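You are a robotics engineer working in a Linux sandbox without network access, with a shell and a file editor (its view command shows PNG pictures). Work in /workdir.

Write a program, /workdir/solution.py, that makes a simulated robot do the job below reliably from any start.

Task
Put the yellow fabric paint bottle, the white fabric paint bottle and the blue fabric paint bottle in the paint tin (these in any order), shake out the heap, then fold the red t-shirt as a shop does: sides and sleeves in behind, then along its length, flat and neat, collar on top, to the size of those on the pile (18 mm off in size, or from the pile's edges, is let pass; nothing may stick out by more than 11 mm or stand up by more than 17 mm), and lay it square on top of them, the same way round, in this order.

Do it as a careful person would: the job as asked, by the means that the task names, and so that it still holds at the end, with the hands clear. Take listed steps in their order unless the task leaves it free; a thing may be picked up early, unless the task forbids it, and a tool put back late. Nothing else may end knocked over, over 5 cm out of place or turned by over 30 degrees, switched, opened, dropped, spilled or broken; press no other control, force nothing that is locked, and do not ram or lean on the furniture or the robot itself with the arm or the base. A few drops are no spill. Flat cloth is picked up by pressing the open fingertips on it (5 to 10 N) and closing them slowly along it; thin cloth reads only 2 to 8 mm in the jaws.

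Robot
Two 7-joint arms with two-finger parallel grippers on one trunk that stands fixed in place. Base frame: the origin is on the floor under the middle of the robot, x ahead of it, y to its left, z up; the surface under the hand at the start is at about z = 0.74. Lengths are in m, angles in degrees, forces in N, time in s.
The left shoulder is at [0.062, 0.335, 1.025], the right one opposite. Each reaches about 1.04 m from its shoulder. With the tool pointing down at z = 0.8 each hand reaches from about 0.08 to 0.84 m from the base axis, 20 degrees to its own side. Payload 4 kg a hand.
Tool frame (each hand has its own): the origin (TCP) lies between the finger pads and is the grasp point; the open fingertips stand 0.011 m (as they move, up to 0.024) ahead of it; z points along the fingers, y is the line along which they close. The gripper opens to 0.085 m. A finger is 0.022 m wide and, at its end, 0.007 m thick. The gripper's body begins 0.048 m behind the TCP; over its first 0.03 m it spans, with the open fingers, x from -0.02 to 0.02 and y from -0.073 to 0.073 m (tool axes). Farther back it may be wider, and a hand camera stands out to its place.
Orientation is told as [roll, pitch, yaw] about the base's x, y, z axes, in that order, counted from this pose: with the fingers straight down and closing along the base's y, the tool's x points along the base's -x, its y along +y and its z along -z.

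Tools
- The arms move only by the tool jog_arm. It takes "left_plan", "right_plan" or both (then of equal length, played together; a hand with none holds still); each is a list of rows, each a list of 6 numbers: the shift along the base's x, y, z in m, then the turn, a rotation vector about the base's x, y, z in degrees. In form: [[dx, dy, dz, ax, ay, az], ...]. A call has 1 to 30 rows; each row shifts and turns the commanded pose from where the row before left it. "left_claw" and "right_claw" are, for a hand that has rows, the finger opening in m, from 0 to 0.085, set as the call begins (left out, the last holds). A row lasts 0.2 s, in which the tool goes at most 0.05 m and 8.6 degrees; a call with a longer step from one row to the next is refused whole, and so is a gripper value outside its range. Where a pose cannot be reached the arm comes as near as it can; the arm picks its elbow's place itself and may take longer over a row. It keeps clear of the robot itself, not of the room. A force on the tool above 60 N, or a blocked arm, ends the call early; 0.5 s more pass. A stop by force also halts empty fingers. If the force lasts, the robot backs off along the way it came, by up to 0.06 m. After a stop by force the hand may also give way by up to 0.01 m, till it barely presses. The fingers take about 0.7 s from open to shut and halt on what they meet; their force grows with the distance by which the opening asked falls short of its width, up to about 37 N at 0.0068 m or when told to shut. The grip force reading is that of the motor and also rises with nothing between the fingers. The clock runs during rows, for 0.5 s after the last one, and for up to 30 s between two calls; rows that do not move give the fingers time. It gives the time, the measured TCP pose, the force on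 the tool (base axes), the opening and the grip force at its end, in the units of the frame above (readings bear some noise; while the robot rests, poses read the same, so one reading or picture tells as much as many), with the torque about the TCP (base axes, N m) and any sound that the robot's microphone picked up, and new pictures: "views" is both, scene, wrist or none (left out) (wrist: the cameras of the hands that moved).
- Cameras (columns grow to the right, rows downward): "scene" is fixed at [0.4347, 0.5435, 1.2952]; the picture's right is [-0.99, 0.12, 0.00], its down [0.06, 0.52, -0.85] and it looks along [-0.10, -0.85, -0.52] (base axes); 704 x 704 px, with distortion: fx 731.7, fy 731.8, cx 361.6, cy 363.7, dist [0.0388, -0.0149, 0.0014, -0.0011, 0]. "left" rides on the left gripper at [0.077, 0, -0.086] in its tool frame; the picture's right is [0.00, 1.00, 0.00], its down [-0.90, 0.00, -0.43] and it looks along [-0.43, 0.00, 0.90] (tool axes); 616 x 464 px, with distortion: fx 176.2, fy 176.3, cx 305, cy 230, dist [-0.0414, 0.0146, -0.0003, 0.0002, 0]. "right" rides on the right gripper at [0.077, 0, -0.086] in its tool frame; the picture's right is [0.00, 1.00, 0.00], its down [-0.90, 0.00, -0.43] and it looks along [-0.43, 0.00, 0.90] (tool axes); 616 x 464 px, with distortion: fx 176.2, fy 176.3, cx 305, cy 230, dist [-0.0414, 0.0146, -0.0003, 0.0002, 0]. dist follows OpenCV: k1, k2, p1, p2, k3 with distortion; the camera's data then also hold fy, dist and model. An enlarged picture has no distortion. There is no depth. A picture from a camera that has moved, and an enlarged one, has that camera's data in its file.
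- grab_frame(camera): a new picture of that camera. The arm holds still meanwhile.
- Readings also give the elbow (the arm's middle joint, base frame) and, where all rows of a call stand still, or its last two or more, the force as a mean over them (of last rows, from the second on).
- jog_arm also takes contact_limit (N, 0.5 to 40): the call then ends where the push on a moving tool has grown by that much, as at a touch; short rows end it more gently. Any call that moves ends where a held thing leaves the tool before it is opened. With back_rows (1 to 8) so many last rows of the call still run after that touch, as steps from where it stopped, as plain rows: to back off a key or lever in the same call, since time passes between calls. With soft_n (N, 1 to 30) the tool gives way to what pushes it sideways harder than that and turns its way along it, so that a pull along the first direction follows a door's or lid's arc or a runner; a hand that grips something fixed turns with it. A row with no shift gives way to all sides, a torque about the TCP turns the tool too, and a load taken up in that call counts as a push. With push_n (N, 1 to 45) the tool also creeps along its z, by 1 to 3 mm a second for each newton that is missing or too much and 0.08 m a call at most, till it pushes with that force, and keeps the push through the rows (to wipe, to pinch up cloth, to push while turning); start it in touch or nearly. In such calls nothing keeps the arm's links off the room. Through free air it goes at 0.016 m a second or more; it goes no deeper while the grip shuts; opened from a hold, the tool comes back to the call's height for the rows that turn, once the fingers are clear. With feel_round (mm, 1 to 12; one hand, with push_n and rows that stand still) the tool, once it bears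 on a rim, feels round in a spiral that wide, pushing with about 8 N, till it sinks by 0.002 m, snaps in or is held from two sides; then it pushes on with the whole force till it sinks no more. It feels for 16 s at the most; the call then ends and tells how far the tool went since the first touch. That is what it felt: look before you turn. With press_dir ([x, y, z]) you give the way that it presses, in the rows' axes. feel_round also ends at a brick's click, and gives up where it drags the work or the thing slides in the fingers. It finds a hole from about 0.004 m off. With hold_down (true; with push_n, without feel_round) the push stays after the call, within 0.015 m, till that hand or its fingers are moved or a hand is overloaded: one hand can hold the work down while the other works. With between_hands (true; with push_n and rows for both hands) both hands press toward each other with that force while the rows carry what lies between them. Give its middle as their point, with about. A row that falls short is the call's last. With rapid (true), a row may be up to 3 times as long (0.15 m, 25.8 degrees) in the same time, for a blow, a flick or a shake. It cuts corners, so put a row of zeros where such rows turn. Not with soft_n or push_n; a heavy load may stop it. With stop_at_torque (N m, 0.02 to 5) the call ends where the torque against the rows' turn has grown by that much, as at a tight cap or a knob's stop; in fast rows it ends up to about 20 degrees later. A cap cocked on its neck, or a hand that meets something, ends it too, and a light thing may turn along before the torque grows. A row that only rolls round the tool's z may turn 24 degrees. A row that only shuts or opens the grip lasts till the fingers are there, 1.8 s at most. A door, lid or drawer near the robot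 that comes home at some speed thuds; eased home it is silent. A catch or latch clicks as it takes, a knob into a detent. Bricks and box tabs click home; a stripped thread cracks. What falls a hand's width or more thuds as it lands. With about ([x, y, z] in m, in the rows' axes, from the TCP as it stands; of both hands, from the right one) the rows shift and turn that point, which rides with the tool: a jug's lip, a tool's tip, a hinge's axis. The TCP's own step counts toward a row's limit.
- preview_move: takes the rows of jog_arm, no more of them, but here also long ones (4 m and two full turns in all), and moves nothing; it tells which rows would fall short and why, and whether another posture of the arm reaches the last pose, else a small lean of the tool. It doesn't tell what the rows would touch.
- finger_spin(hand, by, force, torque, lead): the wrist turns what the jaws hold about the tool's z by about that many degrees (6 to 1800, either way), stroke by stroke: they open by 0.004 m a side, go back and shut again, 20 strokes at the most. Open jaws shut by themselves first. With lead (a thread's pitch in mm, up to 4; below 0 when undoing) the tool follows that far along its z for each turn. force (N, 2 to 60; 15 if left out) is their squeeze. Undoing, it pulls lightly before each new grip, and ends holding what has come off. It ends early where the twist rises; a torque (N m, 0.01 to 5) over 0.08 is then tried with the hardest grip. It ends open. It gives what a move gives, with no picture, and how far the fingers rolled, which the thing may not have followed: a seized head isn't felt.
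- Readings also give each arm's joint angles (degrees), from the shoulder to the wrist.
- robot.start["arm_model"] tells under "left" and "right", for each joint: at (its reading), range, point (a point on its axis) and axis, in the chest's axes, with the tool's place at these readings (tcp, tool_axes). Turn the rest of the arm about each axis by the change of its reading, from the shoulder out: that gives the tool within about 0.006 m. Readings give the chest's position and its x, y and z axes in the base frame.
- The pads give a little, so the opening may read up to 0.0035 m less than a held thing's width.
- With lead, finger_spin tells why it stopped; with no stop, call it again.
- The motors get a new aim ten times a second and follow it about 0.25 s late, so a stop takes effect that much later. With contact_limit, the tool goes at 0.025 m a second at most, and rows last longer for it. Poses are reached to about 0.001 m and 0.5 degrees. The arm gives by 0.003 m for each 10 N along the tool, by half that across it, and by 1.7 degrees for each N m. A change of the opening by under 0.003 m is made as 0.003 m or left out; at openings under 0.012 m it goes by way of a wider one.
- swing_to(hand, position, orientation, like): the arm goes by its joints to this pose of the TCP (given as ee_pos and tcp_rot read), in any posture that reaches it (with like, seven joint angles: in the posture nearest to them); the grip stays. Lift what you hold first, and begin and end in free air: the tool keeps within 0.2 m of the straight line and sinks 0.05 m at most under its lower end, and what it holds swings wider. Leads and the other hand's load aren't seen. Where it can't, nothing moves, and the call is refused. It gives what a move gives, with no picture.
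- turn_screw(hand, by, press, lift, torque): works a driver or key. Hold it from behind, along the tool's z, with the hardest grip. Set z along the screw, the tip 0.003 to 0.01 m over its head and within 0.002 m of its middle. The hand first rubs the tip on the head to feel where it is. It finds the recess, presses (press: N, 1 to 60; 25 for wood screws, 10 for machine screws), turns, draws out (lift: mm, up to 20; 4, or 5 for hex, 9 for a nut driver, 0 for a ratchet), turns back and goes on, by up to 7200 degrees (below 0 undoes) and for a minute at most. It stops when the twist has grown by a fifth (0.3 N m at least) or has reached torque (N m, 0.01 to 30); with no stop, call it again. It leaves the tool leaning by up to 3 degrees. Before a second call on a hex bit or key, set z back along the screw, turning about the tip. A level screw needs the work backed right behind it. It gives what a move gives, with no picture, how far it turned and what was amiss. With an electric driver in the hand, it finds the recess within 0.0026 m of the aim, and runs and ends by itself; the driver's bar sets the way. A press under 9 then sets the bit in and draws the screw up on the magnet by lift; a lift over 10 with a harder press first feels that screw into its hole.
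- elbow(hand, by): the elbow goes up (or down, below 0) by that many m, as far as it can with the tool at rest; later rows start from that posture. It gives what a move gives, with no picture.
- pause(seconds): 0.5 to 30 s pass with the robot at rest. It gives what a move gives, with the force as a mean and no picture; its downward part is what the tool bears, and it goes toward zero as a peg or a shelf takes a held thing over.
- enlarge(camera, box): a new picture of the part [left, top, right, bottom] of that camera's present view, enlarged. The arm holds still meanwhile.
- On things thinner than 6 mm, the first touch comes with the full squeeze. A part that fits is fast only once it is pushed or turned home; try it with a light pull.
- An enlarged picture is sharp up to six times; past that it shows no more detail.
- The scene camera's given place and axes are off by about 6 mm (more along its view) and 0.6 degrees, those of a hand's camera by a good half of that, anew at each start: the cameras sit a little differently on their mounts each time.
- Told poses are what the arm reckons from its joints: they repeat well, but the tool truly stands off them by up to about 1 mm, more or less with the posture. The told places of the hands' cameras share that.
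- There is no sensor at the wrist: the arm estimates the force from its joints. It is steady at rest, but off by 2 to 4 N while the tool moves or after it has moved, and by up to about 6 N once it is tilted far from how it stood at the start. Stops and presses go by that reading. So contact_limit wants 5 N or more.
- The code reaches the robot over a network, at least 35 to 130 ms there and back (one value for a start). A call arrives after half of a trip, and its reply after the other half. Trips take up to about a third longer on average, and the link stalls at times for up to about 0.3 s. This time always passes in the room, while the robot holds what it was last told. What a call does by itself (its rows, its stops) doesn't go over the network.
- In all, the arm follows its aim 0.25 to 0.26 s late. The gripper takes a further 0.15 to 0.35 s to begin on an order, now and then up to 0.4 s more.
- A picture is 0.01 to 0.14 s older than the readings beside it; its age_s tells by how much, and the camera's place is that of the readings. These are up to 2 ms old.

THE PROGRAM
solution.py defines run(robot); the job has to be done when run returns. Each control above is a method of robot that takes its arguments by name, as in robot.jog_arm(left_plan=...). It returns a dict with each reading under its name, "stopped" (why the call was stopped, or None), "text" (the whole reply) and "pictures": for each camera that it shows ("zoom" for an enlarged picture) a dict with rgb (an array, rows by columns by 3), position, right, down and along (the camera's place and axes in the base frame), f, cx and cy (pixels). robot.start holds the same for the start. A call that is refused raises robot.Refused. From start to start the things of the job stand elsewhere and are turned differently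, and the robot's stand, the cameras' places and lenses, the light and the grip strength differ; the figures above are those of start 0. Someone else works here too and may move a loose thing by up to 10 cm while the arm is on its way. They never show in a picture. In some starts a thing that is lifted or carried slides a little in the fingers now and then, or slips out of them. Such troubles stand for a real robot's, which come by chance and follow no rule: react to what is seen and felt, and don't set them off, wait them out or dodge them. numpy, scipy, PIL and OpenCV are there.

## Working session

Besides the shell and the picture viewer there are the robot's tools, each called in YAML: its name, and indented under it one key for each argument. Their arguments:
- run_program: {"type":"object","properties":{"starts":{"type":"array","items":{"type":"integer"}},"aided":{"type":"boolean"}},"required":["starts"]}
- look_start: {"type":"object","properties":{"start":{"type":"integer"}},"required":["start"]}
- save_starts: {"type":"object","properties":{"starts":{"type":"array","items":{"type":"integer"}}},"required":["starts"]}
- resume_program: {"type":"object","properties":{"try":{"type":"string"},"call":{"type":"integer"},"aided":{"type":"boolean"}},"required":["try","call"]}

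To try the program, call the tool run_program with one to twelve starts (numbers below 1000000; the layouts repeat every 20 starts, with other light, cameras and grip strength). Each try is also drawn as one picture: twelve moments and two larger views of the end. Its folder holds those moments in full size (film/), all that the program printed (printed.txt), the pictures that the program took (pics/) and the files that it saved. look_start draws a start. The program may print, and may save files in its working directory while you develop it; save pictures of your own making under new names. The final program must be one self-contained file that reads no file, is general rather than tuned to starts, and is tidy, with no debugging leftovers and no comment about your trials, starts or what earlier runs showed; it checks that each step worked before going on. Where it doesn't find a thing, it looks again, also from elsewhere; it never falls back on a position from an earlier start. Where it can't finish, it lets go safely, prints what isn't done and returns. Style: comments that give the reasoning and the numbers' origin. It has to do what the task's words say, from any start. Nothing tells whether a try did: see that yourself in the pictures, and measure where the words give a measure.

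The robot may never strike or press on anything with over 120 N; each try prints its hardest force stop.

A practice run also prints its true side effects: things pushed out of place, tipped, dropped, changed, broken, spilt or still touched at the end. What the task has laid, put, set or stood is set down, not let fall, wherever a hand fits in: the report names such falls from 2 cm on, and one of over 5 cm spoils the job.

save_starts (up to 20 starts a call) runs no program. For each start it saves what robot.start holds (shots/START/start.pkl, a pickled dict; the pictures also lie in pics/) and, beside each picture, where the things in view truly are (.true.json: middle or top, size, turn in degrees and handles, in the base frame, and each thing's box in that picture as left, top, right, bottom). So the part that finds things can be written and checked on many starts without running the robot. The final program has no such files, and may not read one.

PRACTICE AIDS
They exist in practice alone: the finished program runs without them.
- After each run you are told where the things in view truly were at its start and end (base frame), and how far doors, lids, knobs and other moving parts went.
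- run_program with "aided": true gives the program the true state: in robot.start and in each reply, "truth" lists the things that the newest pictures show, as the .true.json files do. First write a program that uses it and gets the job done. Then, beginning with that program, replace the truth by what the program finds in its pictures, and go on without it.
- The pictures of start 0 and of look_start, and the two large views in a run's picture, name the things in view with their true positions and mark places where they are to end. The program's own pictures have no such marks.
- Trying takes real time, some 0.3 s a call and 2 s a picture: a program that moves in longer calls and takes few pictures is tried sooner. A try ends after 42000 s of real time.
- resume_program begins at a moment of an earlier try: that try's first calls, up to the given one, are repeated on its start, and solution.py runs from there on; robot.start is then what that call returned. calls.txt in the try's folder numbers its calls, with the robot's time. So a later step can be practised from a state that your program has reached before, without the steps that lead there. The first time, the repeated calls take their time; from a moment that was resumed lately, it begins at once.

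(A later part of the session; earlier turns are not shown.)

```bash
cd /workdir; cat src/c_shape.py src/c2_things.py
```

```text
# ---------------------------------------------------------------- the shirt's shape

# The shirt's pattern as it lies flat: (up from the hem, sideways from the middle).
HALF_PATTERN = [(0, 0), (0, 0.172), (0.272, 0.175), (0.26, 0.215), (0.35, 0.275), (0.425, 0.155),
                (0.465, 0.066), (0.472, 0.056), (0.459, 0.03), (0.455, 0)]
PATTERN = np.array(HALF_PATTERN + [(v, -u) for v, u in HALF_PATTERN[-2:0:-1]])
HEM, CUFF, SHOULDER, NECK = PATTERN[1], PATTERN[4], PATTERN[5], PATTERN[9]


def pattern_edge():
    """Points every 6 mm round the pattern, and the outward normals there."""
    points, normals = [], []
    for a, b in zip(PATTERN, np.roll(PATTERN, -1, 0)):
        count = max(1, round(np.linalg.norm(b - a) / 0.006))
        points += [a + (b - a) * (k + 0.5) / count for k in range(count)]
        normals += [turned(unit(b - a), 90)] * count
    return np.array(points), np.array(normals)


EDGE, OUTWARDS = pattern_edge()
# Any crease looks like the straight hem or side, so those count half as much as the top edge.
EDGE_WEIGHT = np.where(EDGE[:, 0] > 0.25, 1.0, 0.5)
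EDGE_WEIGHT /= EDGE_WEIGHT.sum()
COVER = 12.0


class Lie:
    """How a thing lies on the table: the place of its origin and the heading of its axis.

    The shirt's origin is the middle of its hem, and its axis runs from there to the collar.
    """

    def __init__(self, origin, axis):
        self.origin, self.axis = np.array(origin, float), wrapped(axis)

    def place(self, spot):
        return self.origin + turned(spot, self.axis)

    def spot(self, place):
        return turned(np.asarray(place) - self.origin, -self.axis)


class Shirt:
    """What a top view shows of the red shirt, and the lie of the pattern that its outline fits best."""

    def __init__(self, view):
        self.view = view
        self.mask, self.outline = largest_patch(opened(closed(is_red(view), 1), 1))
        self.points, self.field = GRID[self.mask], signed_distance(self.mask)
        self.lie, self.fits = None, np.zeros(len(EDGE), bool)

    def fitting(self, lie, slack=0.008):
        """For each edge point of the pattern: is there cloth just inside it and none just outside?"""
        return ((sample(self.field, lie.place(EDGE - slack * OUTWARDS)) < 0)
                & (sample(self.field, lie.place(EDGE + slack * OUTWARDS)) > 0))

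    def refined(self, lie):
        for slack in (0.014, 0.008):
            edge = EDGE[self.fitting(lie, slack)]
            if len(edge) > 10:
                x = least_squares(lambda x: sample(self.field, Lie(x[:2], x[2]).place(edge)), [*lie.origin, lie.axis],
                                  x_scale=[0.01, 0.01, 2], diff_step=1e-4, loss="cauchy", f_scale=0.004, max_nfev=20).x
                lie = Lie(x[:2], x[2])
        return lie

    def guesses(self):
        """The best place of the pattern for each heading, by correlation on a 6 mm grid."""
        coarse = np.pad(cv2.GaussianBlur(self.mask.astype(np.float32), (0, 0), 3)[::3, ::3], 30)
        rims = np.r_[EDGE - 0.012 * OUTWARDS, EDGE + 0.012 * OUTWARDS]
        found = []
        for axis in range(-180, 180, 4):
            def cells(spots):
                return np.round(turned(spots - [0.24, 0], axis) / (3 * CELL) + 55).astype(np.int32)
            kernel = np.zeros((111, 111), np.float32)
            cv2.fillPoly(kernel, [cells(PATTERN)[:, ::-1]], COVER * (3 * CELL) ** 2)
            np.add.at(kernel, tuple(cells(rims).T), np.r_[EDGE_WEIGHT, -EDGE_WEIGHT])
            _, score, _, (column, row) = cv2.minMaxLoc(cv2.filter2D(coarse, -1, kernel, borderType=cv2.BORDER_CONSTANT))
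            found.append((score, Lie(ORIGIN + 3 * CELL * (np.array([row, column]) - 30) - 0.24 * way(axis), axis)))
        peaks = [now for k, now in enumerate(found) if now[0] >= max(found[k - 1][0], found[(k + 1) % len(found)][0])]
        return [lie for _, lie in sorted(peaks, key=lambda pair: -pair[0])[:8]]

    def stray(self, lie):
        """The area of cloth that lies outside the pattern."""
        inside = np.zeros(self.mask.shape, np.uint8)
        cv2.fillPoly(inside, [np.round((lie.place(EDGE + 0.004 * OUTWARDS) - ORIGIN) / CELL).astype(np.int32)[:, ::-1]], 1)
        return (self.mask & (inside == 0)).sum() * CELL ** 2

    def match(self, guesses=None):
        def score(lie):
            return (EDGE_WEIGHT @ np.mean([self.fitting(lie, slack) for slack in (0.006, 0.012, 0.024)], 0)
                    - COVER * self.stray(lie))
        guesses = guesses or self.guesses()
        self.lie = max(guesses + [self.refined(lie) for lie in guesses], key=score)
        self.fits = self.fitting(self.lie)
        return self

    def shows(self, spot, radius=0.06):
        """The share of the pattern's edge round a spot that lies where it should."""
        return self.fits[np.linalg.norm(EDGE - spot, axis=1) < radius].mean()
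# ---------------------------------------------------------------- the other things

TIN_SIZE, TIN_RIM = np.array([0.14, 0.09]), TABLE + 0.035
TRAY_SIZE, TRAY_RIM = np.array([0.31, 0.27]), TABLE + 0.015
PILE_SIZE, PILE_TOP = np.array([0.244, 0.215]), TABLE + 0.047
BOTTLE_MIDDLE = TABLE + 0.05
HUES = {"yellow": is_yellow, "blue": is_blue}


def convex_patch(places):
    patch = np.zeros(GRID.shape[:2], np.uint8)
    if len(places):
        cv2.fillConvexPoly(patch, cv2.convexHull(np.round((places - ORIGIN) / CELL).astype(np.int32)[:, ::-1]), 1)
    return patch > 0


def bounding_box(outline, axis=None):
    """The rectangle round an outline along that axis, or else along the tightest one's long side."""
    if axis is None:
        _, (first, second), angle = cv2.minAreaRect(outline.astype(np.float32))
        axis = angle + 90 * (second > first)
    low, high = (bound(turned(outline, -axis), 0) for bound in (np.min, np.max))
    return Lie(turned((low + high) / 2, axis), axis), high - low + CELL


def sides(outline, lie, along):
    """How far left (first row) and right (second row) an outline reaches at places along a lie's axis."""
    spots = lie.spot(outline)
    return np.array([[bound(spots[abs(spots[:, 0] - v) < 0.006, 1], default=0) for v in along]
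                     for bound in (max, min)])


def squared_box(outline, axis):
    """The rectangle round a folded shirt whose axis runs midway between the shirt's two sides."""
    for _ in range(3):
        box, size = bounding_box(outline, axis)
        along = np.linspace(-0.36, 0.36, 13) * size[0]
        axis += np.degrees(np.arctan(np.polyfit(along, sides(outline, box, along).mean(0), 1)[0]))
    return bounding_box(outline, axis)


def fitted_box(patch, size, guess):
    """A rectangle of known size fitted to a patch's edge; None if under half of it agrees."""
    steps = np.linspace(-0.42, 0.42, 20)
    edge = size * np.array([p for s in steps for side in (-0.5, 0.5) for p in ((s, side), (side, s))])
    field = signed_distance(patch)

    def misses(x):
        return sample(field, Lie(x[:2], x[2]).place(edge))
    x = [*guess.origin, guess.axis]
    for scale in (0.01, 0.003):
        x = least_squares(misses, x, x_scale=[0.01, 0.01, 4], loss="cauchy", f_scale=scale).x
    return Lie(x[:2], x[2]) if (abs(misses(x)) < 0.004).mean() > 0.5 else None


def find_tin(picture):
    """The tin is the largest patch of bluish grey on the table."""
    patch, outline = largest_patch(opened(closed(is_grey(top_view(picture, TIN_RIM)) & ON_TABLE, 1), 1))
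    if patch.sum() * CELL ** 2 < 0.6 * TIN_SIZE.prod():
        return None
    return fitted_box(patch, TIN_SIZE, bounding_box(outline)[0])


def white_parts(picture, view, height, tin):
    """Outside the tin, whatever is grey; inside it, what is brighter than its floor round about."""
    light = cv2.GaussianBlur(view[..., 2].astype(np.float32), (0, 0), 1.5)
    labels = closed(grown(is_yellow(view) | is_blue(view), 3), 8)
    grey = is_grey(view) & ~labels & (light > np.median(light[(light > 0) & ON_TABLE]))
    if tin is None:
        return [grey]
    corners = tin.place(TIN_SIZE / 2 * [[1, 1], [1, -1], [-1, -1], [-1, 1]])
    eye = np.array(picture["position"])
    hidden = grown(convex_patch(np.concatenate([eye[:2] + (corners - eye[:2]) * (eye[2] - height) / (eye[2] - z)
                                                for z in (TABLE, TIN_RIM)])), 1)
    floor = cv2.morphologyEx(light, cv2.MORPH_OPEN, np.ones((19, 19)))
    return [grey & ~hidden, grey & hidden & (light > 1.3 * floor) & (light > 0.6 * light[grey].max(initial=0))]


def find_bottle(picture, colour, tin, height=BOTTLE_MIDDLE):
    """The middle and long axis of a bottle's image at that height, and the image's length."""
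    view = top_view(picture, height)
    free = ON_TABLE & (GRID[..., 1] > -0.45) & ~largest_patch(closed(is_red(view), 7))[0]
    masks = white_parts(picture, view, height, tin) if colour == "white" else [HUES[colour](view)]
    for mask in masks:
        patch, outline = largest_patch(opened(closed(mask & free, 1), 3))
        if 0.0003 < patch.sum() * CELL ** 2 < 0.004:
            box, size = bounding_box(outline)
            return Lie(GRID[patch].mean(0), box.axis), size[0]
    return None, 0


def find_pile(picture):
    """The top shirt's middle and its heading to the collar, which is the end away from its star."""
    view = top_view(picture, PILE_TOP)
    outline = largest_patch(opened(closed(is_green(view), 1), 2))[1]
    patch = convex_patch(outline)
    star = GRID[is_yellow(view) & patch]
    if len(star) < 50 or abs(patch.sum() * CELL ** 2 / PILE_SIZE.prod() - 0.92) > 0.2:
        return None
    return squared_box(outline, heading(GRID[patch].mean(0) - star.mean(0)))[0]


def find_tray(picture, pile):
    """The tray is the pale patch round the pile."""
    view = top_view(picture, TRAY_RIM)
    around = (abs(pile.spot(GRID)) < TRAY_SIZE / 2 + 0.02).all(-1)
    under_pile = (abs(pile.spot(GRID)) < TRAY_SIZE / 2 - 0.012).all(-1)
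    return fitted_box(largest_patch(opened(is_pale(view) & around | under_pile, 1))[0], TRAY_SIZE, pile)


def remounted(picture, error):
    """The picture with its camera shifted (m) and turned (rad) by `error`, in the camera's own axes."""
    axes = np.array([picture[k] for k in ("right", "down", "along")])
    right, down, along = Rotation.from_rotvec(error[3:]).as_matrix().T @ axes
    return dict(picture, position=picture["position"] + error[:3] @ axes, right=right, down=down, along=along)


def mount_error(pictures):
    """How a hand's camera sits on its mount: the error that makes the mat the same square in all views."""
    edges = []
    for picture in pictures:
        view = top_view(picture, TABLE)
        outline = largest_patch(opened(is_mat(view), 3))[1]
        pixels = project(picture, np.c_[outline, np.full(len(outline), TABLE)])[::3]
        edges.append(np.c_[(pixels - [picture["cx"], picture["cy"]]) / picture["f"], np.ones(len(pixels))])
    box, size = bounding_box(outline)
    spread = np.repeat([0.0035, np.radians(0.35)], 3)               # the cameras' stated tolerance

    def misses(x):
        mat, off = Lie(x[6:8], x[8]), [x[:6] / spread * 0.003]
        for picture, edge in zip(pictures, edges):
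            eye = remounted(picture, x[:6])
            rays = edge @ [eye["right"], eye["down"], eye["along"]]
            places = eye["position"][:2] + rays[:, :2] * (TABLE - eye["position"][2]) / rays[:, 2:]
            off.append(abs(mat.spot(places)).max(1) - x[9] / 2)
        return np.concatenate(off)
    x = np.r_[np.zeros(6), box.origin, box.axis, size.mean()]
    limit = np.r_[3 * spread, np.full(4, np.inf)]
    for scale in (0.004, 0.001):
        x = least_squares(misses, x, bounds=(-limit, limit), x_scale=[*spread, 0.003, 0.003, 0.5, 0.003],
                          loss="cauchy", f_scale=scale).x
    MAT.append(np.r_[x[6:],(abs(misses(x)) < 0.002).mean()])
    return x[:6] if (abs(misses(x)) < 0.002).mean() > 0.6 else np.zeros(6)
MAT=[]
```

```bash
cd /workdir; cat src/d_move.py dev/dbg.py dev/mock.py
```

```text
# ---------------------------------------------------------------- moving the arms

FINGERTIP = 0.024                  # the shut fingertips stand this far ahead of the TCP
UPPER_ARM, FOREARM, HAND = 0.42, 0.314, 0.309 + FINGERTIP      # lengths from the arm model
READING_ZERO = np.diag([-1.0, 1.0, -1.0])     # the tool's axes at a reading of [0, 0, 0]
DOWN = np.diag([1.0, -1.0, -1.0])             # fingers down, camera towards +x
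STILL = [0.0] * 6


def stop(xy, z, yaw, lean=(0.0, 0.0)):
    """A waypoint: the fingertips' place, the camera's heading, and the fingers' lean in degrees."""
    return np.array([xy[0], xy[1], z, yaw, lean[0], lean[1]], float)


def leaned(lean):
    return Rotation.from_rotvec([lean[1], -lean[0], 0], degrees=True).as_matrix()


def spun(yaw):
    return Rotation.from_euler("z", yaw, degrees=True).as_matrix() @ DOWN


class Arms:
    """Both arms, moved along waypoints."""

    def __init__(self, robot):
        self.robot, self.state = robot, robot.start
        chest = np.array(robot.start["chest position"])
        self.shoulder = {hand: chest + robot.start["arm_model"][hand]["point"][1] for hand in BOTH}
        self.yaw = {hand: 0.0 for hand in BOTH}

    def bearing(self, hand, xy):
        return heading(np.asarray(xy[:2]) - self.shoulder[hand][:2])

    def reach(self, hand, xy):
        return np.linalg.norm(np.asarray(xy[:2]) - self.shoulder[hand][:2])

    def width(self, hand):
        return self.state[hand + "_width"]

    def measured(self, hand):
        axes = Rotation.from_euler("xyz", self.state[hand + "_tcp_rot"], degrees=True).as_matrix()
        return np.array(self.state[hand + "_ee_pos"]), axes @ READING_ZERO

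    def here(self, hand, up=0.0):
        """The waypoint at which the hand stands, or one straight above it."""
        tcp, axes = self.measured(hand)
        fingers = axes[:, 2]
        lean = unit(fingers[:2]) * np.degrees(np.arccos(np.clip(-fingers[2], -1, 1)))
        yaw = heading((leaned(lean).T @ axes)[:, 0])
        tip = tcp + FINGERTIP * fingers
        return stop(tip, tip[2] + up, self.yaw[hand] + wrapped(yaw - self.yaw[hand]), lean)

    def pose(self, hand, point):
        """TCP and axes for a waypoint, the fingers leaning out or in only as far as reach demands.

        That keeps the elbow bent by 35 to 140 degrees (wrist 0.27 to 0.70 m from the shoulder)
        and the wrist 14 degrees short of its limit.
        """
        extra = np.array(sorted(np.arange(-40, 90, 0.5), key=abs))
        leans = point[4:] + extra[:, None] * way(self.bearing(hand, point))
        size = np.maximum(np.linalg.norm(leans, axis=1), 1e-6)
        fingers = np.c_[leans * (np.sin(np.radians(size)) / size)[:, None], -np.cos(np.radians(size))]
        wrist = point[:3] - HAND * fingers - self.shoulder[hand]
        span, flat = np.linalg.norm(wrist, axis=1), np.linalg.norm(wrist[:, :2], axis=1)
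        slope = np.arctan2(wrist[:, 2], flat) - np.arccos(
            np.clip((span ** 2 + FOREARM ** 2 - UPPER_ARM ** 2) / (2 * span * FOREARM), -1, 1))
        forearm = np.c_[wrist[:, :2] * (np.cos(slope) / flat)[:, None], np.sin(slope)]
        fits = (span > 0.27) & (span < 0.70) & ((forearm * fingers).sum(1) > np.cos(np.radians(103)))
        k = fits.argmax() if fits.any() else span.argmin()
        return point[:3] - FINGERTIP * fingers[k], leaned(leans[k]) @ spun(point[3])

    def jaws_across(self, hand, xy, across, later=()):
        """The camera heading that makes the jaws close along `across` with the least wrist roll.

        `later` lists (place, further turn) that the hand is to reach with the same grip.
        """
        def roll(yaw):
            return max(abs(yaw + turn - self.bearing(hand, place)) for place, turn in ((xy, 0), *later))
        return min((wrapped(across + 90, 180) + k for k in (-180, 0, 180)), key=roll)

    def level_lean(self, hand, xy, yaw, least=0):
        """A lean about the jaws' own line, so that both fingertips meet the table together."""
        outwards = way(yaw) * np.sign(way(yaw) @ way(self.bearing(hand, xy)))
        for size in sorted(range(-30, 56, 2), key=lambda size: abs(size - least)):
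            point = stop(xy, TABLE + 0.01, yaw, size * outwards)
            if abs(self.pose(hand, point)[1][2, 1]) < 0.02:
                break
        return point[4:]

    def rows(self, paths, step):
        """Rows for the hands, in step with each other, each within a row's limits."""
        tracks = {}
        for hand, path in paths.items():
            tracks[hand] = [self.here(hand)] + list(path)
        poses = {hand: [self.measured(hand)] for hand in paths}
        for leg in range(len(next(iter(paths.values())))):
            change = [track[leg + 1] - track[leg] for track in tracks.values()]
            count = max(int(max(np.linalg.norm(c[:3]) / 0.006, np.linalg.norm(c[3:]))) for c in change) + 1
            for (hand, track), c in zip(tracks.items(), change):
                poses[hand] += [self.pose(hand, track[leg] + c * (k + 1) / count) for k in range(count)]
        turn = 8.4 * max(1, step / 0.05)
        pace = 1e-6
        for track in poses.values():
            places, axes = np.array([p for p, _ in track]), Rotation.from_matrix([r for _, r in track])
            pace = np.maximum(pace, np.maximum(np.linalg.norm(np.diff(places, axis=0), axis=1) / step,
                                               np.degrees((axes[1:] * axes[:-1].inv()).magnitude()) / turn))
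        clock = np.r_[0, np.cumsum(pace)]
        ticks = np.linspace(0, clock[-1], int(clock[-1]) + 2)
        plans = {}
        for hand, track in poses.items():
            places = np.array([np.interp(ticks, clock, c) for c in np.array([p for p, _ in track]).T]).T
            axes = Slerp(clock, Rotation.from_matrix([r for _, r in track]))(ticks)
            plans[hand] = np.c_[np.diff(places, axis=0),
                                (axes[1:] * axes[:-1].inv()).as_rotvec(degrees=True)].tolist()
        return plans

    def jog(self, plans, claws=None, **options):
        options.update({hand + "_plan": plan for hand, plan in plans.items()})
        options.update({hand + "_claw": width for hand, width in (claws or {}).items()})
        self.state = self.robot.jog_arm(**options)
        return not self.state["stopped"]

    def move(self, paths, step=0.049, claws=None, rest=0, **options):
        """Follow a list of waypoints with each hand, `step` metres a row. False if stopped."""
        plans = {hand: plan + [STILL] * rest for hand, plan in self.rows(paths, step).items()}
        if step > 0.05:
            options["rapid"] = True
        for hand, path in paths.items():
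            self.yaw[hand] = (self.here(hand)[3] + path[-1][3]) / 2     # within half a turn of any stop
        return all(self.jog({hand: plan[first:first + 30] for hand, plan in plans.items()}, claws, **options)
                   for first in range(0, len(next(iter(plans.values()))), 30))

    def grip(self, claws, **options):
        return self.jog({hand: [STILL] for hand in claws}, claws, **options)

    def swing(self, hand, point, like):
        tcp, axes = self.pose(hand, point)
        reading = Rotation.from_matrix(axes @ READING_ZERO).as_euler("xyz", degrees=True)
        self.state = self.robot.swing_to(hand=hand, position=tcp.tolist(), orientation=reading.tolist(), like=like)
        self.yaw[hand] = point[3]

    def look(self, hand, low, high, height):
        """An enlarged picture of a rectangle of the table from where that hand's camera is now."""
        tcp, axes = self.measured(hand)
        camera = dict(self.robot.start["pictures"][hand], position=tcp + axes @ [0.077, 0, -0.086],
                      right=axes[:, 1], down=axes @ [-0.903, 0, -0.43], along=axes @ [-0.43, 0, 0.903])
        rows, columns = camera["rgb"].shape[:2]
        pixels = project(camera, [[x, y, height] for x in (low[0], high[0]) for y in (low[1], high[1])])
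        first = np.clip(pixels.min(0), 0, [columns - 40, rows - 40])
        last = np.clip(pixels.max(0), first + 39, [columns - 1, rows - 1])
        return self.robot.enlarge(camera=hand, box=[int(n) for n in (*first, *last)])["pictures"]["zoom"]


import os,time,traceback
class Spy:
    """Logs every call with the true shirt."""
    def __init__(s,robot):
        s.r=robot; s.start=robot.start; s.Refused=robot.Refused; s.t0=time.time(); s.f=open('log.txt','a'); s.n=0; s.T={}; s.sh=None; s.bottles=[]; s.note(robot.start)
    def say(s,*a): print(*a,file=s.f,flush=True)
    def note(s,o):
        tr=o.get('truth') or []
        b=[t for t in tr if t['name']=='fabric paint bottle']
        if len(b)==3: s.bottles=b
        for t in tr:
            if 'centre' in t: s.T[t['name']]=t
            if t['name']=='red t-shirt':
                k=(t['own_corners'],t['neck'],t['lies_open'],t['top_z'])
                if k!=s.sh: s.sh=k; s.say('      shirt',*k,{a:b for a,b in t.items() if a not in('own_corners','neck','lies_open','top_z','name','box','corners','centre')} or '')
    def __getattr__(s,name):
        def call(**kw):
            o=getattr(s.r,name)(**kw); s.n+=1
            if name in('enlarge','grab_frame'): s.say('%d %s %s'%(s.n,name,kw['camera']))
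            else:
                hs=[h for h in BOTH if h+'_plan' in kw or kw.get('hand')==h] or BOTH
                s.say('%d %s t=%.1f real=%.0f'%(s.n,name[:5],o['clock'],time.time()-s.t0),{k:v for k,v in kw.items() if k in('push_n','contact_limit','left_claw','right_claw')} or '',(o['stopped'] or '')[:110],
                  *[f"| {h[0]} {np.round(o[h+'_ee_pos'],3).tolist()} F{o[h+'_force']} w{o[h+'_width']}" for h in hs],*[l for l in o['text'].split('\n') if (':' not in l and l) or 'reach' in l or 'sound' in l])
            s.note(o); return o
        return call
"""Kinematic stand-in for the robot: joint limits, capsule clearances, sim-time count."""
import numpy as np,pickle,copy,sys,json,glob
sys.path.insert(0,'/workdir/dev')
from kin import *
class Refused(Exception): pass
def segd(a,b,c,d):
    t=np.linspace(0,1,12)[:,None]; P=a+(b-a)*t; v=d-c
    s=np.clip((P-c)@v/max(v@v,1e-9),0,1)[:,None]; return np.linalg.norm(P-c-s*v,axis=1).min()
def caps(arm,q):
    t,R,P,A=arm.fk(q); L=lambda *v:t+R@np.array(v)
    return {'col':(P[1]-[0,0,.28],P[1],.055),'upper':(P[1],P[3],.055),'fore':(P[3],P[5],.05),'wrist':(P[5],L(0,0,-.12),.048),
            'grip':(L(0,-.045,-.06),L(0,.045,-.06),.025),'cam':(L(.077,0,-.095),L(.06,0,-.17),.025),'box':(L(-.05,0,-.105),L(-.05,0,-.14),.02),'tip':(L(0,0,-.04),L(0,0,.01),.013)}
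class Mock:
    Refused=Refused
    def __init__(s,start=0,verbose=True):
        s.start=pickle.load(open(f'/workdir/shots/{start}/start.pkl','rb')); s.pics=s.start['pictures']
        s.arm={h:Arm(s.start,h) for h in('left','right')}; s.q={h:a.at.copy() for h,a in s.arm.items()}
        s.w={h:.085 for h in s.arm}; s.t=0; s.n=0; s.truth=[]; s.verbose=verbose; s.issues=[]; s.hook=None
    def reply(s,views=None,hands=()):
        o={'stopped':None,'text':'','clock':round(s.t,1),'pictures':{},'truth':s.truth,'chest position':[0,0,1.025]}
        for h,a in s.arm.items():
            t,R,P,A=a.fk(s.q[h]); o[h+'_ee_pos']=t.round(4).tolist(); o[h+'_tcp_rot']=to_rpy(R).round(1).tolist()
            o[h+'_force']=[0,0,0]; o[h+'_torque']=[0,0,0]; o[h+'_mean force']=[0,0,0]; o[h+'_width']=max(s.w[h],.005); o[h+'_grip_force']=0; o[h+'_joint angles']=np.degrees(s.q[h]).round(1).tolist(); o[h+'_elbow']=P[3].round(3).tolist()
        for c in (['scene'] if views in('both','scene') else [])+(list(hands) if views in('both','wrist') else []): o['pictures'][c]=s.picture(c)
        return o
    def picture(s,c):
        p=dict(s.pics[c])
        if c!='scene':
            t,R=s.arm[c].fk(s.q[c])[:2]; p.update(position=t+R@[.077,0,-.086],right=R[:,1],down=R@[-.903,0,-.43],along=R@[-.43,0,.903])
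        return p
    def clearance(s):
        C={h:caps(a,s.q[h]) for h,a in s.arm.items()}; best=(9,'')
        for n,(a,b,r) in C['left'].items():
            for m,(c,d,u) in C['right'].items(): best=min(best,(segd(a,b,c,d)-r-u,f'L{n}-R{m}'))
        for h in C:
            for n,(a,b,r) in C[h].items():
                if n not in('col','tip'):
                    best=min(best,(min(a[2],b[2])-r-.74+.02,h+n+'-table'),(segd(a,b,np.array([0.02,0,.7]),np.array([0.02,0,1.7]))-r-.03,h+n+'-post'),(1.04-max(a[0],b[0])-r,h+n+'-wall'))
                if n in('wrist','grip','cam'): best=min(best,(segd(a,b,*C[h]['upper'][:2])-r-.055,h+n+'-upper'),(segd(a,b,*C[h]['col'][:2])-r-.055,h+n+'-col'))
        return best
    def jog_arm(s,left_plan=None,right_plan=None,left_claw=None,right_claw=None,views=None,rapid=False,**kw):
        s.n+=1; plans={h:p for h,p in(('left',left_plan),('right',right_plan)) if p is not None}
        N={len(p) for p in plans.values()}; assert len(N)==1 and 1<=max(N)<=30,N; N=max(N)
        k=3 if rapid else 1; assert not(rapid and kw.get('push_n'))
        for h,c in(('left',left_claw),('right',right_claw)):
            if c is not None: assert h in plans and 0<=c<=.085; s.w[h]=c
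        cmd={h:list(s.arm[h].fk(s.q[h])[:2]) for h in plans}; worst=(9,''); err=0; vmax=0
        for i in range(N):
            for h,p in plans.items():
                r=np.array(p[i],float); assert np.linalg.norm(r[:3])<=.05*k+1e-9 and np.linalg.norm(r[3:])<=8.6*k+1e-9,r
                q0=s.q[h]
                for _ in range(2*k):
                    cmd[h]=[cmd[h][0]+r[:3]/2/k,Rot.from_rotvec(r[3:]/2/k,degrees=True).as_matrix()@cmd[h][1]]
                    s.q[h],e=s.arm[h].ik(s.q[h],*cmd[h],it=12); err=max(err,e)
                vmax=max(vmax,np.degrees(abs(s.q[h]-q0)).max()*5)
            worst=min(worst,s.clearance())
            if s.hook: s.hook(s)
        s.t+=N*.2+.6+(1. if N==1 and (left_claw is not None or right_claw is not None) else 0)
        bad=err>.003 or worst[0]<.02
        if bad: s.issues.append((s.n,round(err,3),worst))
        if s.verbose: print(f"{'!!' if bad else '  '}#{s.n} t={s.t:.1f} rows={N} err={err:.3f} v={vmax:.0f} clr={worst[0]:.3f} {worst[1]}",*[h[0]+str(np.degrees(s.q[h]).round().astype(int).tolist()) for h in plans])
        return s.reply(views,plans)
    def swing_to(s,hand,position,orientation,like=None):
        s.q[hand],e=s.arm[hand].ik(np.radians(like) if like is not None else s.q[hand],np.array(position),rpy(*orientation),it=100); s.t+=3; s.n+=1
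        if s.verbose: print('  swing',hand,np.degrees(s.q[hand]).round(),round(e,3))
        return s.reply()
    def elbow(s,hand,by):
        a=s.arm[hand]; q=s.q[hand]; p,R=a.fk(q)[:2]
        for _ in range(12):
            g=q.copy(); g[2]*=0.7; q,e=a.ik(g,p,R)
        s.q[hand]=q; s.t+=2; s.n+=1
        if s.verbose: print('  elbow',hand,np.degrees(q).round())
        return s.reply()
    def pause(s,seconds): s.t+=seconds+.6; s.n+=1; return s.reply()
    def grab_frame(s,camera): s.t+=.1; o=s.reply(); o['pictures'][camera]=s.picture(camera); return o
    def enlarge(s,camera,box): s.t+=.1; o=s.reply(); o['pictures']['zoom']=s.picture(camera); return o
```

```bash
cd /workdir; cat dev/w5.py
```

```text
PARK={'left':stop((0.50,0.20),1.0,-15),'right':stop((0.48,-0.33),1.15,0,(5,0))}
POSTURE={'left':[20,22,0,84,0,75,0],'right':[0,12,0,70,0,95,0]}
SIDE={'left':1,'right':-1}
WORK=Lie((0.285,-0.39),15)
V={}
class Slipped(Exception): pass
def is_yellow(rgb):
    r,g,b=channels(rgb); return (g>1.7*b+5)&(g>0.62*r)
def is_print(rgb):
    r,g,b=channels(rgb); return (g>0.62*r)
def park(A,claw=0.085):
    l=A.here('left'); r=A.here('right'); r[2]=max(r[2],0.92)
    l[:2]+=min(0.1,max(0,-0.22-l[1]))*unit([-0.2,1]); l[2]=max(l[2],0.88)
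    A.move({'left':[l,PARK['left']],'right':[r,PARK['right']]},step=0.09,claws={h:claw for h in BOTH},rest=1)
    for h in BOTH:
        q=A.state[h+'_joint angles']
        if abs(q[2])>35 or q[5]<10: A.swing(h,PARK[h],POSTURE[h]); A.robot.say('reset',q,A.state[h+'_joint angles'])
def survey(A,z=0.745): return Shirt(top_view(A.look('right',(0.21,-0.72),(0.92,0.04),z),z))
def closeup(A,c,h,z=0.75): return Shirt(top_view(A.look('right',np.array(c)-h,np.array(c)+h,z),z))
def pinch(A,G,w,z=TABLE,lean={}):
    P={}
    for h,(c,y) in G.items():
        l=A.level_lean(h,c,y,lean.get(h,0))
        z0=z+0.004+0.011*np.sin(np.radians(np.linalg.norm(l)))
        P[h]=[stop(c,z+0.13,y,l),stop(c,z0+0.05,y,l),stop(c,z0,y,l)]
    A.move(P,claws={h:w for h in G},views='wrist')
    A.jog({h:[STILL]*3 for h in G},push_n=V.get('push',7))
    A.grip({h:0 for h in G},push_n=V.get('push',7),views='wrist')
    if min(A.width(h) for h in G)<0.0008: raise Slipped()
def release(A,hands,w=0.04):
    A.grip({h:w for h in hands},views='wrist')
    P={}
    for h in hands:
        q=A.here(h); q[:3]-=0.03*A.measured(h)[1][:,2]; q[2]+=0.015; P[h]=[q]
    A.move(P)
def go(A,P,**kw):
    if not A.move(P,**kw): raise Slipped()
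def shake(A,hands,a=0.06):
    if not A.jog({h:[[0,0,-a,0,0,0],STILL,[0,0,a,0,0,0],STILL] for h in hands},rapid=True): raise Slipped()
def rim(c,a): return stop(np.array(c)+0.133*way(a+90),0.747,a)
def take_rim(A,c,a):
    q=rim(c,a); A.move({'right':[q+[0,0,0.15,0,0,0],q+[0,0,0.015,0,0,0]]},claws={'right':0.022},step=0.049); A.move({'right':[q]},contact_limit=8); A.grip({'right':0})
def drop_rim(A):
    A.grip({'right':0.022}); A.move({'right':[A.here('right',0.13)]})
def route(*stops):
    S=np.array(stops,float); return [rim(p[:2],p[2]) for a,b in zip(S,S[1:]) for p in np.linspace(a,b,int(abs(a[2]-b[2])/10)+2)[1:]]
class Hold:
    def __init__(s,A,span=None):
        s.A=A; s.first={h:A.here(h) for h in BOTH}; d=s.first['left']-s.first['right']
        s.middle,s.line=(s.first['left']+s.first['right'])[:2]/2,heading(d); s.span=span or np.linalg.norm(d[:3])
    def at(s,mid,z,line,lean={}):
        return {h:stop(mid+SIDE[h]*s.span/2*way(line),z,s.first[h][3]+wrapped(line-s.line),lean.get(h,(0,0))) for h in BOTH}
    def follow(s,*stops,**kw): go(s.A,{h:[q[h] for q in stops] for h in BOTH},**kw)
def lay(A,end,line,toward,length,span=None,drag=0.05,lean=30,shk=1):
    """toward: +1 the hands travel away from the robot"""
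    H=Hold(A,span); d=toward*way(line-90); top=end-d*(length+drag); L={h:-d*lean for h in BOTH}
    H.follow(H.at(H.middle,0.88,H.line),H.at((H.middle+top)/2,TABLE+0.75*length+0.08,(H.line+line)/2),H.at(top,TABLE+length+0.08,line),step=0.07,rest=1)
    for _ in range(shk): shake(A,BOTH)
    A.robot.grab_frame(camera='scene')
    H.follow(H.at(top+d*0.01,TABLE+length,line),H.at(end-d*(length-0.05),TABLE+length-0.04,line),H.at(end-d*0.04,TABLE+0.05,line,L),H.at(end,TABLE+0.014,line,L))
    release(A,BOTH); park(A)
def tip(sh,near,direction,radius=0.1,depth=0.035):
    P=sh.points[np.linalg.norm(sh.points-near,axis=1)<radius]; P=P if len(P) else sh.points
    t=P[(P@direction).argmax()]; return sh.points[np.linalg.norm(sh.points-t,axis=1)<depth].mean(0)
def trail(A,R):
    y=A.here('right')[3]
    go(A,{'right':[A.here('right',0.15),stop((0.68,-0.05),1.39,y)],'left':[A.here('left'),stop((0.5,0.3),1.05,-15)]},step=0.08,rest=1)
    shake(A,['right'],0.08)
    go(A,{'right':[stop((0.68,-0.05),1.30,y),stop((0.55,-0.62),0.84,y)],'left':[A.here('left'),stop((0.60,-0.05),0.98,-35,(12,-10))]})
    sh=Shirt(top_view(A.look('left',(0.45,-0.45),(0.85,0.1),0.745),0.745)); r=A.here('right')
    t=sh.outline[np.linalg.norm(sh.outline-r[:2],axis=1).argmax()]; c=tip(sh,t,unit(t-r[:2]),0.05,0.04)
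    span=np.linalg.norm(np.r_[c,TABLE]-r[:3]); R.say('tail',t,c,span); return c,span
def diagonal(A,R,c,across,least=1):
    for k in range(3):
        pinch(A,{'right':(c,A.jaws_across('right',c,across))},0.05)
        c,span=trail(A,R)
        if (span>0.42 and k+1>=least) or k==2: break
        A.move({'right':[A.here('right',-0.06)],'left':[PARK['left']]}); release(A,['right'],0.06); across=0
    pinch(A,{'left':(c,A.bearing('left',c))},0.05)
    span=min(Hold(A).span,0.52); lay(A,np.array([0.37,-0.20])-span/2*way(108),108,-1,0.33,span,0.04,0)
def face_up(sh):
    q=sh.lie.spot(GRID); mid=(abs(q[...,1])<0.07)&(sh.field<-0.012)
    text=(is_print(sh.view)&~is_yellow(sh.view)&mid&(abs(q[...,0]-0.235)<0.03)).sum(); star=(is_yellow(sh.view)&mid&(abs(q[...,0]-0.33)<0.06)).sum()
    return text>60 or (star>8 and sh.shows(NECK)>0.7),int(text),int(star)
def describe(sh): return 'area %.3f fit %.2f'%(sh.mask.sum()*CELL**2,sh.fits.mean()),sh.lie.hem.round(3),round(sh.lie.axis,1),*[n+' %.1f/%.1f'%(sh.shows(q),sh.shows(q*[1,-1])) for n,q in(('hem',HEM),('cuff',CUFF),('sh',SHOULDER),('neck',NECK))]
def unfold(A,R):
    hems=0; far=False
    for n in range(7):
        sh=survey(A).match(); L=sh.lie; up,*cnt=face_up(sh); R.say('STATE',*describe(sh),up,cnt)
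        loose=sh.fitting(L,0.022); part=lambda q,r:loose[np.linalg.norm(EDGE-q,axis=1)<r].mean()
        area=sh.mask.sum()*CELL**2; body=area>0.1 and min(sh.shows(HEM*[1,s],0.12) for s in(1,-1))>0.4 and min(part(HEM*[1,s],0.15) for s in(1,-1))>0.8; yoke=area>0.075 and sh.shows(NECK,0.09)>0.75
        sg=1 if up else -1
        good=sg*np.cos(np.radians(L.axis))<0
        if hems and body and good and (part(NECK,0.16)>0.9 or hems>1): return sh
        if time.time()-R.t0>5400: return
        try:
            if body and good:
                R.say('OP hem',far); P={}
                for h in BOTH:
                    s=-sg*SIDE[h]; t=tip(sh,L.place(HEM*[1,s]),turned([-1,s],L.axis),0.06,0.004); P[h]=t+turned([0.012,-s*0.016],L.axis)
                pinch(A,{h:(P[h],A.jaws_across(h,P[h],L.axis)) for h in BOTH},0.04)
                if far:
                    H=Hold(A); e=WORK.place([0.015,0]); m=lambda f:H.middle+f*(e-H.middle); ln=WORK.axis+90; LE={h:10*way(WORK.axis) for h in BOTH}
                    H.follow(H.at(m(0.1),0.82,H.line),H.at(m(0.8),TABLE+0.2,ln),H.at(m(0.95),0.82,ln,LE),H.at(e,TABLE+0.012,ln,LE),views='scene'); release(A,BOTH); park(A)
                else: lay(A,WORK.place([0.018,0]),WORK.axis+90,-1,0.45,None,0.08,10)
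                hems+=1; far=False
            elif yoke and good:
                R.say('OP cuffs'); P={h:tip(sh,L.place(CUFF*[1,-sg*SIDE[h]]),turned([0.3,-sg*SIDE[h]],L.axis),0.15) for h in BOTH}
                pinch(A,{h:(P[h],A.bearing(h,P[h])) for h in BOTH},0.045); far=V.get('low')
                if far: lay(A,WORK.place([0.56,-0.04]),WORK.axis+90,1,0.34,None,0.06,0)
                else: lay(A,np.array([0.68,-0.37]),90,1,0.34,None,0.06,0)
            elif yoke or body:
                R.say('OP right cuff'); c=tip(sh,L.place(CUFF*[1,sg]),turned([0.3,sg],L.axis),0.15); diagonal(A,R,c,L.axis)
            else:
                m=sh.points.mean(0); d=np.linalg.norm(sh.outline-m,axis=1); t=sh.outline[d.argmax()]; R.say('OP heap',m,t,d.max())
                diagonal(A,R,tip(sh,t,unit(t-m),0.05,0.04),heading(t-m)+90,2 if n==0 else 1)
        except Slipped:
            R.say('SLIPPED'); release(A,BOTH,0.06); park(A)
def fold_over(A,T,z,lean,rise=0.42,low=None):
    P={}
    for h in T:
        a=A.here(h); d=T[h]-a[:2]; n=np.linalg.norm(d); l=lean.get(h,a[4:]); S=lambda f,zz,k:stop(a[:2]+f*d,zz,a[3],a[4:]+k*(l-a[4:]))
        if low: P[h]=[S(0.04,TABLE+0.7*low,0),S(0.2,TABLE+low,0.3),S(0.75,TABLE+low,1),S(0.94,z+0.025,1),S(1,z,1)]
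        else: P[h]=[S(0.15,TABLE+0.012+0.2*n,0),S(0.5,TABLE+0.012+rise*n,0.5),S(0.85,z+0.18*n,1),S(1,z,1)]
    if low:
        go(A,{h:p[:3] for h,p in P.items()},step=0.04,views='both'); P={h:p[3:] for h,p in P.items()}
    go(A,P,step=0.035); release(A,list(T),0.03)
def edges(sh,L,vs=(0.03,0.12,0.22,0.32,0.40)):
    q=L.spot(sh.outline); return np.array([[f(q[abs(q[:,0]-v)<0.008,1],default=0) for v in vs] for f in(max,min)])
def refit(A,R,L,tag):
    sh=survey(A).match([L]); R.say(tag,*describe(sh),'edges',edges(sh,sh.lie).round(3).tolist()); return sh
def sleeve_spot(sh,sg):
    if sh.shows(CUFF*[1,sg],0.04)>0.8: return np.array([0.337,sg*0.253])
    return np.array([0.33,edges(sh,sh.lie,[0.33])[int(sg<0),0]-sg*0.014])
def roll_out(A,R,sh):
    for sg in(-1,1):
        L=sh.lie; q=sleeve_spot(sh,sg); p=L.place(q); y=A.jaws_across('right',p,L.axis+90); pinch(A,{'right':(p,y)},0.04)
        e=L.place(q+[-0.02,-0.15]) if sg<0 else WORK.place([0.337,max(q[1],0.24)])
        go(A,{'right':[stop(p+0.2*(e-p),0.79,y),stop(e,0.79,y),stop(e,0.755,y)]},step=0.035); release(A,['right'],0.03); park(A)
        sh=survey(A).match(); R.say('ROLLED',*describe(sh))
    return sh
def side_fold(A,R,sh,sg,c):
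    L=sh.lie; w=0.035; across=L.axis+90; back=35*sg*way(across)
    t=L.spot(tip(sh,L.place(HEM*[1,sg]),turned([-1,sg],L.axis),0.12,0.004)); hem=t+[0.022,-sg*0.01]
    mirror=lambda q:L.place([q[0],2*sg*c-q[1]])
    G=lambda h,q:(L.place(q),A.jaws_across(h,L.place(q),across))
    cuff=sleeve_spot(sh,sg); R.say('spots',hem,cuff)
    def alone(q):
        pinch(A,{'right':G('right',q)},w); fold_over(A,{'right':mirror(q)},TABLE+0.016,{'right':back*(1 if q[0]>0.2 else 0.75)+A.here('right')[4:]})
    if V.get('two') and sg>0:
        pinch(A,{'left':G('left',cuff),'right':G('right',hem)},w); fold_over(A,{'right':mirror(hem),'left':mirror(cuff)},TABLE+0.016,{'right':back+A.here('right')[4:],'left':np.zeros(2)})
    elif V.get('two'):
        hem=t+[0.012,0.012]; p=L.place(hem); y=L.axis-90
        pinch(A,{'left':(p,y),'right':G('right',cuff)},w,lean={'left':50}); fold_over(A,{'left':mirror(hem)-0.012*way(across),'right':mirror(cuff)},TABLE+0.022,{'right':back,'left':64*way(y)})
    else:
        alone(hem); park(A); sh=refit(A,R,L,'HALF'); L=sh.lie; cuff=sleeve_spot(sh,sg); alone(cuff)
    park(A); return refit(A,R,L,'SIDE')
def box(ol,axis):
    (cx,cy),(a,b),t=cv2.minAreaRect(ol.astype(np.float32)); t2=axis+wrapped(t-axis,90); q=turned(ol,-t2); lo,hi=q.min(0),q.max(0)
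    return turned((lo+hi)/2,t2),t2,hi-lo
def midline(sh,L,vs):
    e=edges(sh,L,vs); k,b=np.polyfit(vs,e.mean(0),1); return Lie(L.place([0,b]),L.axis+np.degrees(k))
def end(sh,L,u,f,r=0.011):
    q=L.spot(sh.outline); return f(q[abs(q[:,1]-u)<r,0])
def collar_over(A,R,sh):
    L=midline(sh,sh.lie,np.arange(0.08,0.42,0.03)); e=edges(sh,L); R.say('STRIP',L.hem,L.axis,e.round(3).tolist())
    neck=end(sh,L,0,max,0.09); hem=np.median([end(sh,L,u,min) for u in np.linspace(-0.07,0.07,8)]); mode=V['collar']; w={'corner':0.04,'wide':0.06,'mid':0.05,'neck':0.04}[mode]; Q={}
    for h in BOTH:
        s=SIDE[h]; u=e[int(s<0),4]-s*{'corner':0.012,'wide':0.022,'mid':0.016,'neck':0.042}[mode]
        Q[h]=np.array([end(sh,L,u,max,0.004)-{'corner':0.012,'wide':0.02,'mid':0.012,'neck':0.014}[mode],u])
    R.say('neck',neck,'hem',hem,Q); y=L.axis-90
    pinch(A,{h:(L.place(Q[h]),y) for h in BOTH},w,lean={'left':28,'right':-10})
    LE={'left':turned([4,-26],L.axis),'right':turned([15,14],L.axis)}
    fold_over(A,{h:L.place([hem+neck-Q[h][0],Q[h][1]+SIDE[h]*0.004]) for h in BOTH},TABLE+0.022,LE,low=V.get('rise')); park(A); return L
def transfer(A,R,L,aside):
    sh=closeup(A,L.place([0.12,0]),0.19,0.755); c,ax,size=box(sh.outline,L.axis); R.say('PACKET',c,ax,size); R.grab_frame(camera='scene')
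    if abs(ax-WORK.axis)>15 or size.max()>0.33: return
    K=Lie(c,ax); da=WORK.axis-180; dock=WORK.place([WORK.spot(sh.outline)[:,0].max()+0.035+0.155,WORK.spot(c)[1]]); out=dock+0.06*way(WORK.axis)
    take_rim(A,aside,0); A.move({'right':route((*aside,0),(0.42,-0.80,0),(0.46,-0.79,-120),(0.59,-0.73,-120),(0.707,-0.525,-120),(0.79,-0.38,-120),(*out,da),(*dock,da))},step=0.04); drop_rim(A); park(A)
    survey(A); g=R.T['folded green t-shirt']; G=Lie(g['centre'][:2],wrapped(g['yaw']-90,180)); R.say('pile',G.hem,G.axis,'dock',dock,R.T['shirt tray']['centre'])
    w=V.get('tw',0.04); ins=w/2-0.008; Q={}
    for h in BOTH:
        u=SIDE[h]*(size[1]/2-0.025); Q[h]=np.array([end(sh,K,u,max)-ins,u])
    pinch(A,{h:(K.place(Q[h]),ax-90) for h in BOTH},w,z=TABLE+0.002,lean={'left':20,'right':-10})
    P={}; hi=V.get('ramp',0.10)
    for h in BOTH:
        a=A.here(h); e=G.place(Q[h]); S=lambda f,z:stop(a[:2]+f*(e-a[:2]),z,a[3]+f*(G.axis-ax),a[4:])
        P[h]=[S(0,0.78),S(0.1,0.825),S(0.45,0.787+hi),S(0.7,0.787+hi),S(0.95,0.815),S(1,0.799)]
    go(A,{h:p[:4] for h,p in P.items()},step=0.03,views='both'); go(A,{h:p[4:] for h,p in P.items()},step=0.03); release(A,BOTH,0.035); park(A)
    def judge(tag):
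        g=R.T['folded green t-shirt']; c=np.array(g['centre'][:2]); A.move({'right':[stop(c-[0.08,0],1.10,0,(5,0))]},step=0.09,rest=1); sh=closeup(A,c,0.18,0.80)
        g=R.T['folded green t-shirt']; G=Lie(g['centre'][:2],wrapped(g['yaw']-90,180)); q=G.spot(sh.outline); R.say(tag,G.hem,G.axis,q.min(0),q.max(0),R.T['folded blue t-shirt']['centre'],R.T['shirt tray']['centre'])
        A.move({'right':[stop(c-[0.08,0.12],1.10,0,(5,0))]},step=0.09,rest=1); closeup(A,c,0.18,0.80); R.grab_frame(camera='scene')
    judge('LAID'); return dock,da,judge
def run(robot,S=None):
    S=int(os.getcwd().split('start')[-1]) if S is None else S
    R=Spy(robot); V.clear(); V.update(VARIANTS[S])
    try: job(R)
    except Exception: R.say(traceback.format_exc())
VARIANTS={0:dict(collar='corner',rise=0.09,ramp=0.05),1:dict(roll=1,collar='wide',rise=0.09,ramp=0.10),6:dict(low=1,two=1,collar='mid',rise=0.11,ramp=0.07,tw=0.05),
          8:dict(low=1,collar='neck',rise=0.09,ramp=0.13),14:dict(two=1,collar='corner',rise=0.17,ramp=0.10,tw=0.03),15:dict(roll=1,two=1,collar='wide',rise=0.15,ramp=0.05,tw=0.05)}
def job(R):
    A=Arms(R)
    A.swing('left',PARK['left'],POSTURE['left']); A.swing('right',PARK['right'],POSTURE['right'])
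    for y in(-85,85,0):
        A.move({'right':[PARK['right']+[0,0,0,y,0,0]]},step=0.09,rest=2); survey(A)
    A.move({'right':[stop((0.36,-0.68),1.08,0,(5,0))]},step=0.09,rest=2); A.look('right',(0.22,-0.95),(0.65,-0.45),0.76)
    t=R.T['shirt tray']; home=(np.array(t['centre'][:2]),t['yaw']+90); aside=np.array([0.39,-0.87])
    A.move({'left':[stop((0.40,0.0),1.0,0,(5,0))]},rest=2); A.look('left',(0.25,-0.2),(0.68,0.2),0.76)
    A.move({'left':[stop((0.40,0.12),1.0,0,(5,0))]},rest=2); A.look('left',(0.25,-0.2),(0.68,0.2),0.76)
    tin=R.T['paint tin']; ty=tin['yaw']; tc=np.array(tin['centre'][:2])
    for i,p in enumerate(sorted([t['centre'] for t in R.bottles])):
        q=tc+way(ty)*0.04*(i-1)
        A.move({'left':[stop(p,0.846,ty),stop(p,0.766,ty)]},claws={'left':0.06}); A.grip({'left':0.026})
        A.move({'left':[stop(p,0.816,ty),stop(q,0.816,ty),stop(q,0.766,ty)]}); A.grip({'left':0.046}); A.move({'left':[stop(q,0.846,ty)]})
    A.move({'left':[stop((0.40,0.0),1.0,0,(5,0))]},rest=2); A.look('left',(0.25,-0.2),(0.68,0.2),0.76)
    A.move({'left':[PARK['left']]})
    take_rim(A,*home); A.move({'right':[rim(aside,0)]},step=0.035); drop_rim(A); park(A)
    sh=unfold(A,R)
    if sh is None: return
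    closeup(A,WORK.place([0.33,0]),0.28)
    if V.get('roll'): sh=roll_out(A,R,sh)
    sh=side_fold(A,R,sh,-1,0.114); first=-edges(sh,sh.lie)[1,2:].mean(); sh=side_fold(A,R,sh,1,np.clip(0.222-first,0.10,0.128)); closeup(A,WORK.place([0.24,0]),0.26)
    L=collar_over(A,R,sh); r=transfer(A,R,L,aside)
    if r is None: return
    dock,da,judge=r; take_rim(A,dock,da)
    A.move({'right':route((*dock,da),(0.56,-0.5,da),(0.47,-0.66,home[1]),(*home[0],home[1]))},step=0.04); drop_rim(A); A.look('right',(0.25,-0.9),(0.6,-0.5),0.8); judge('HOME')
```

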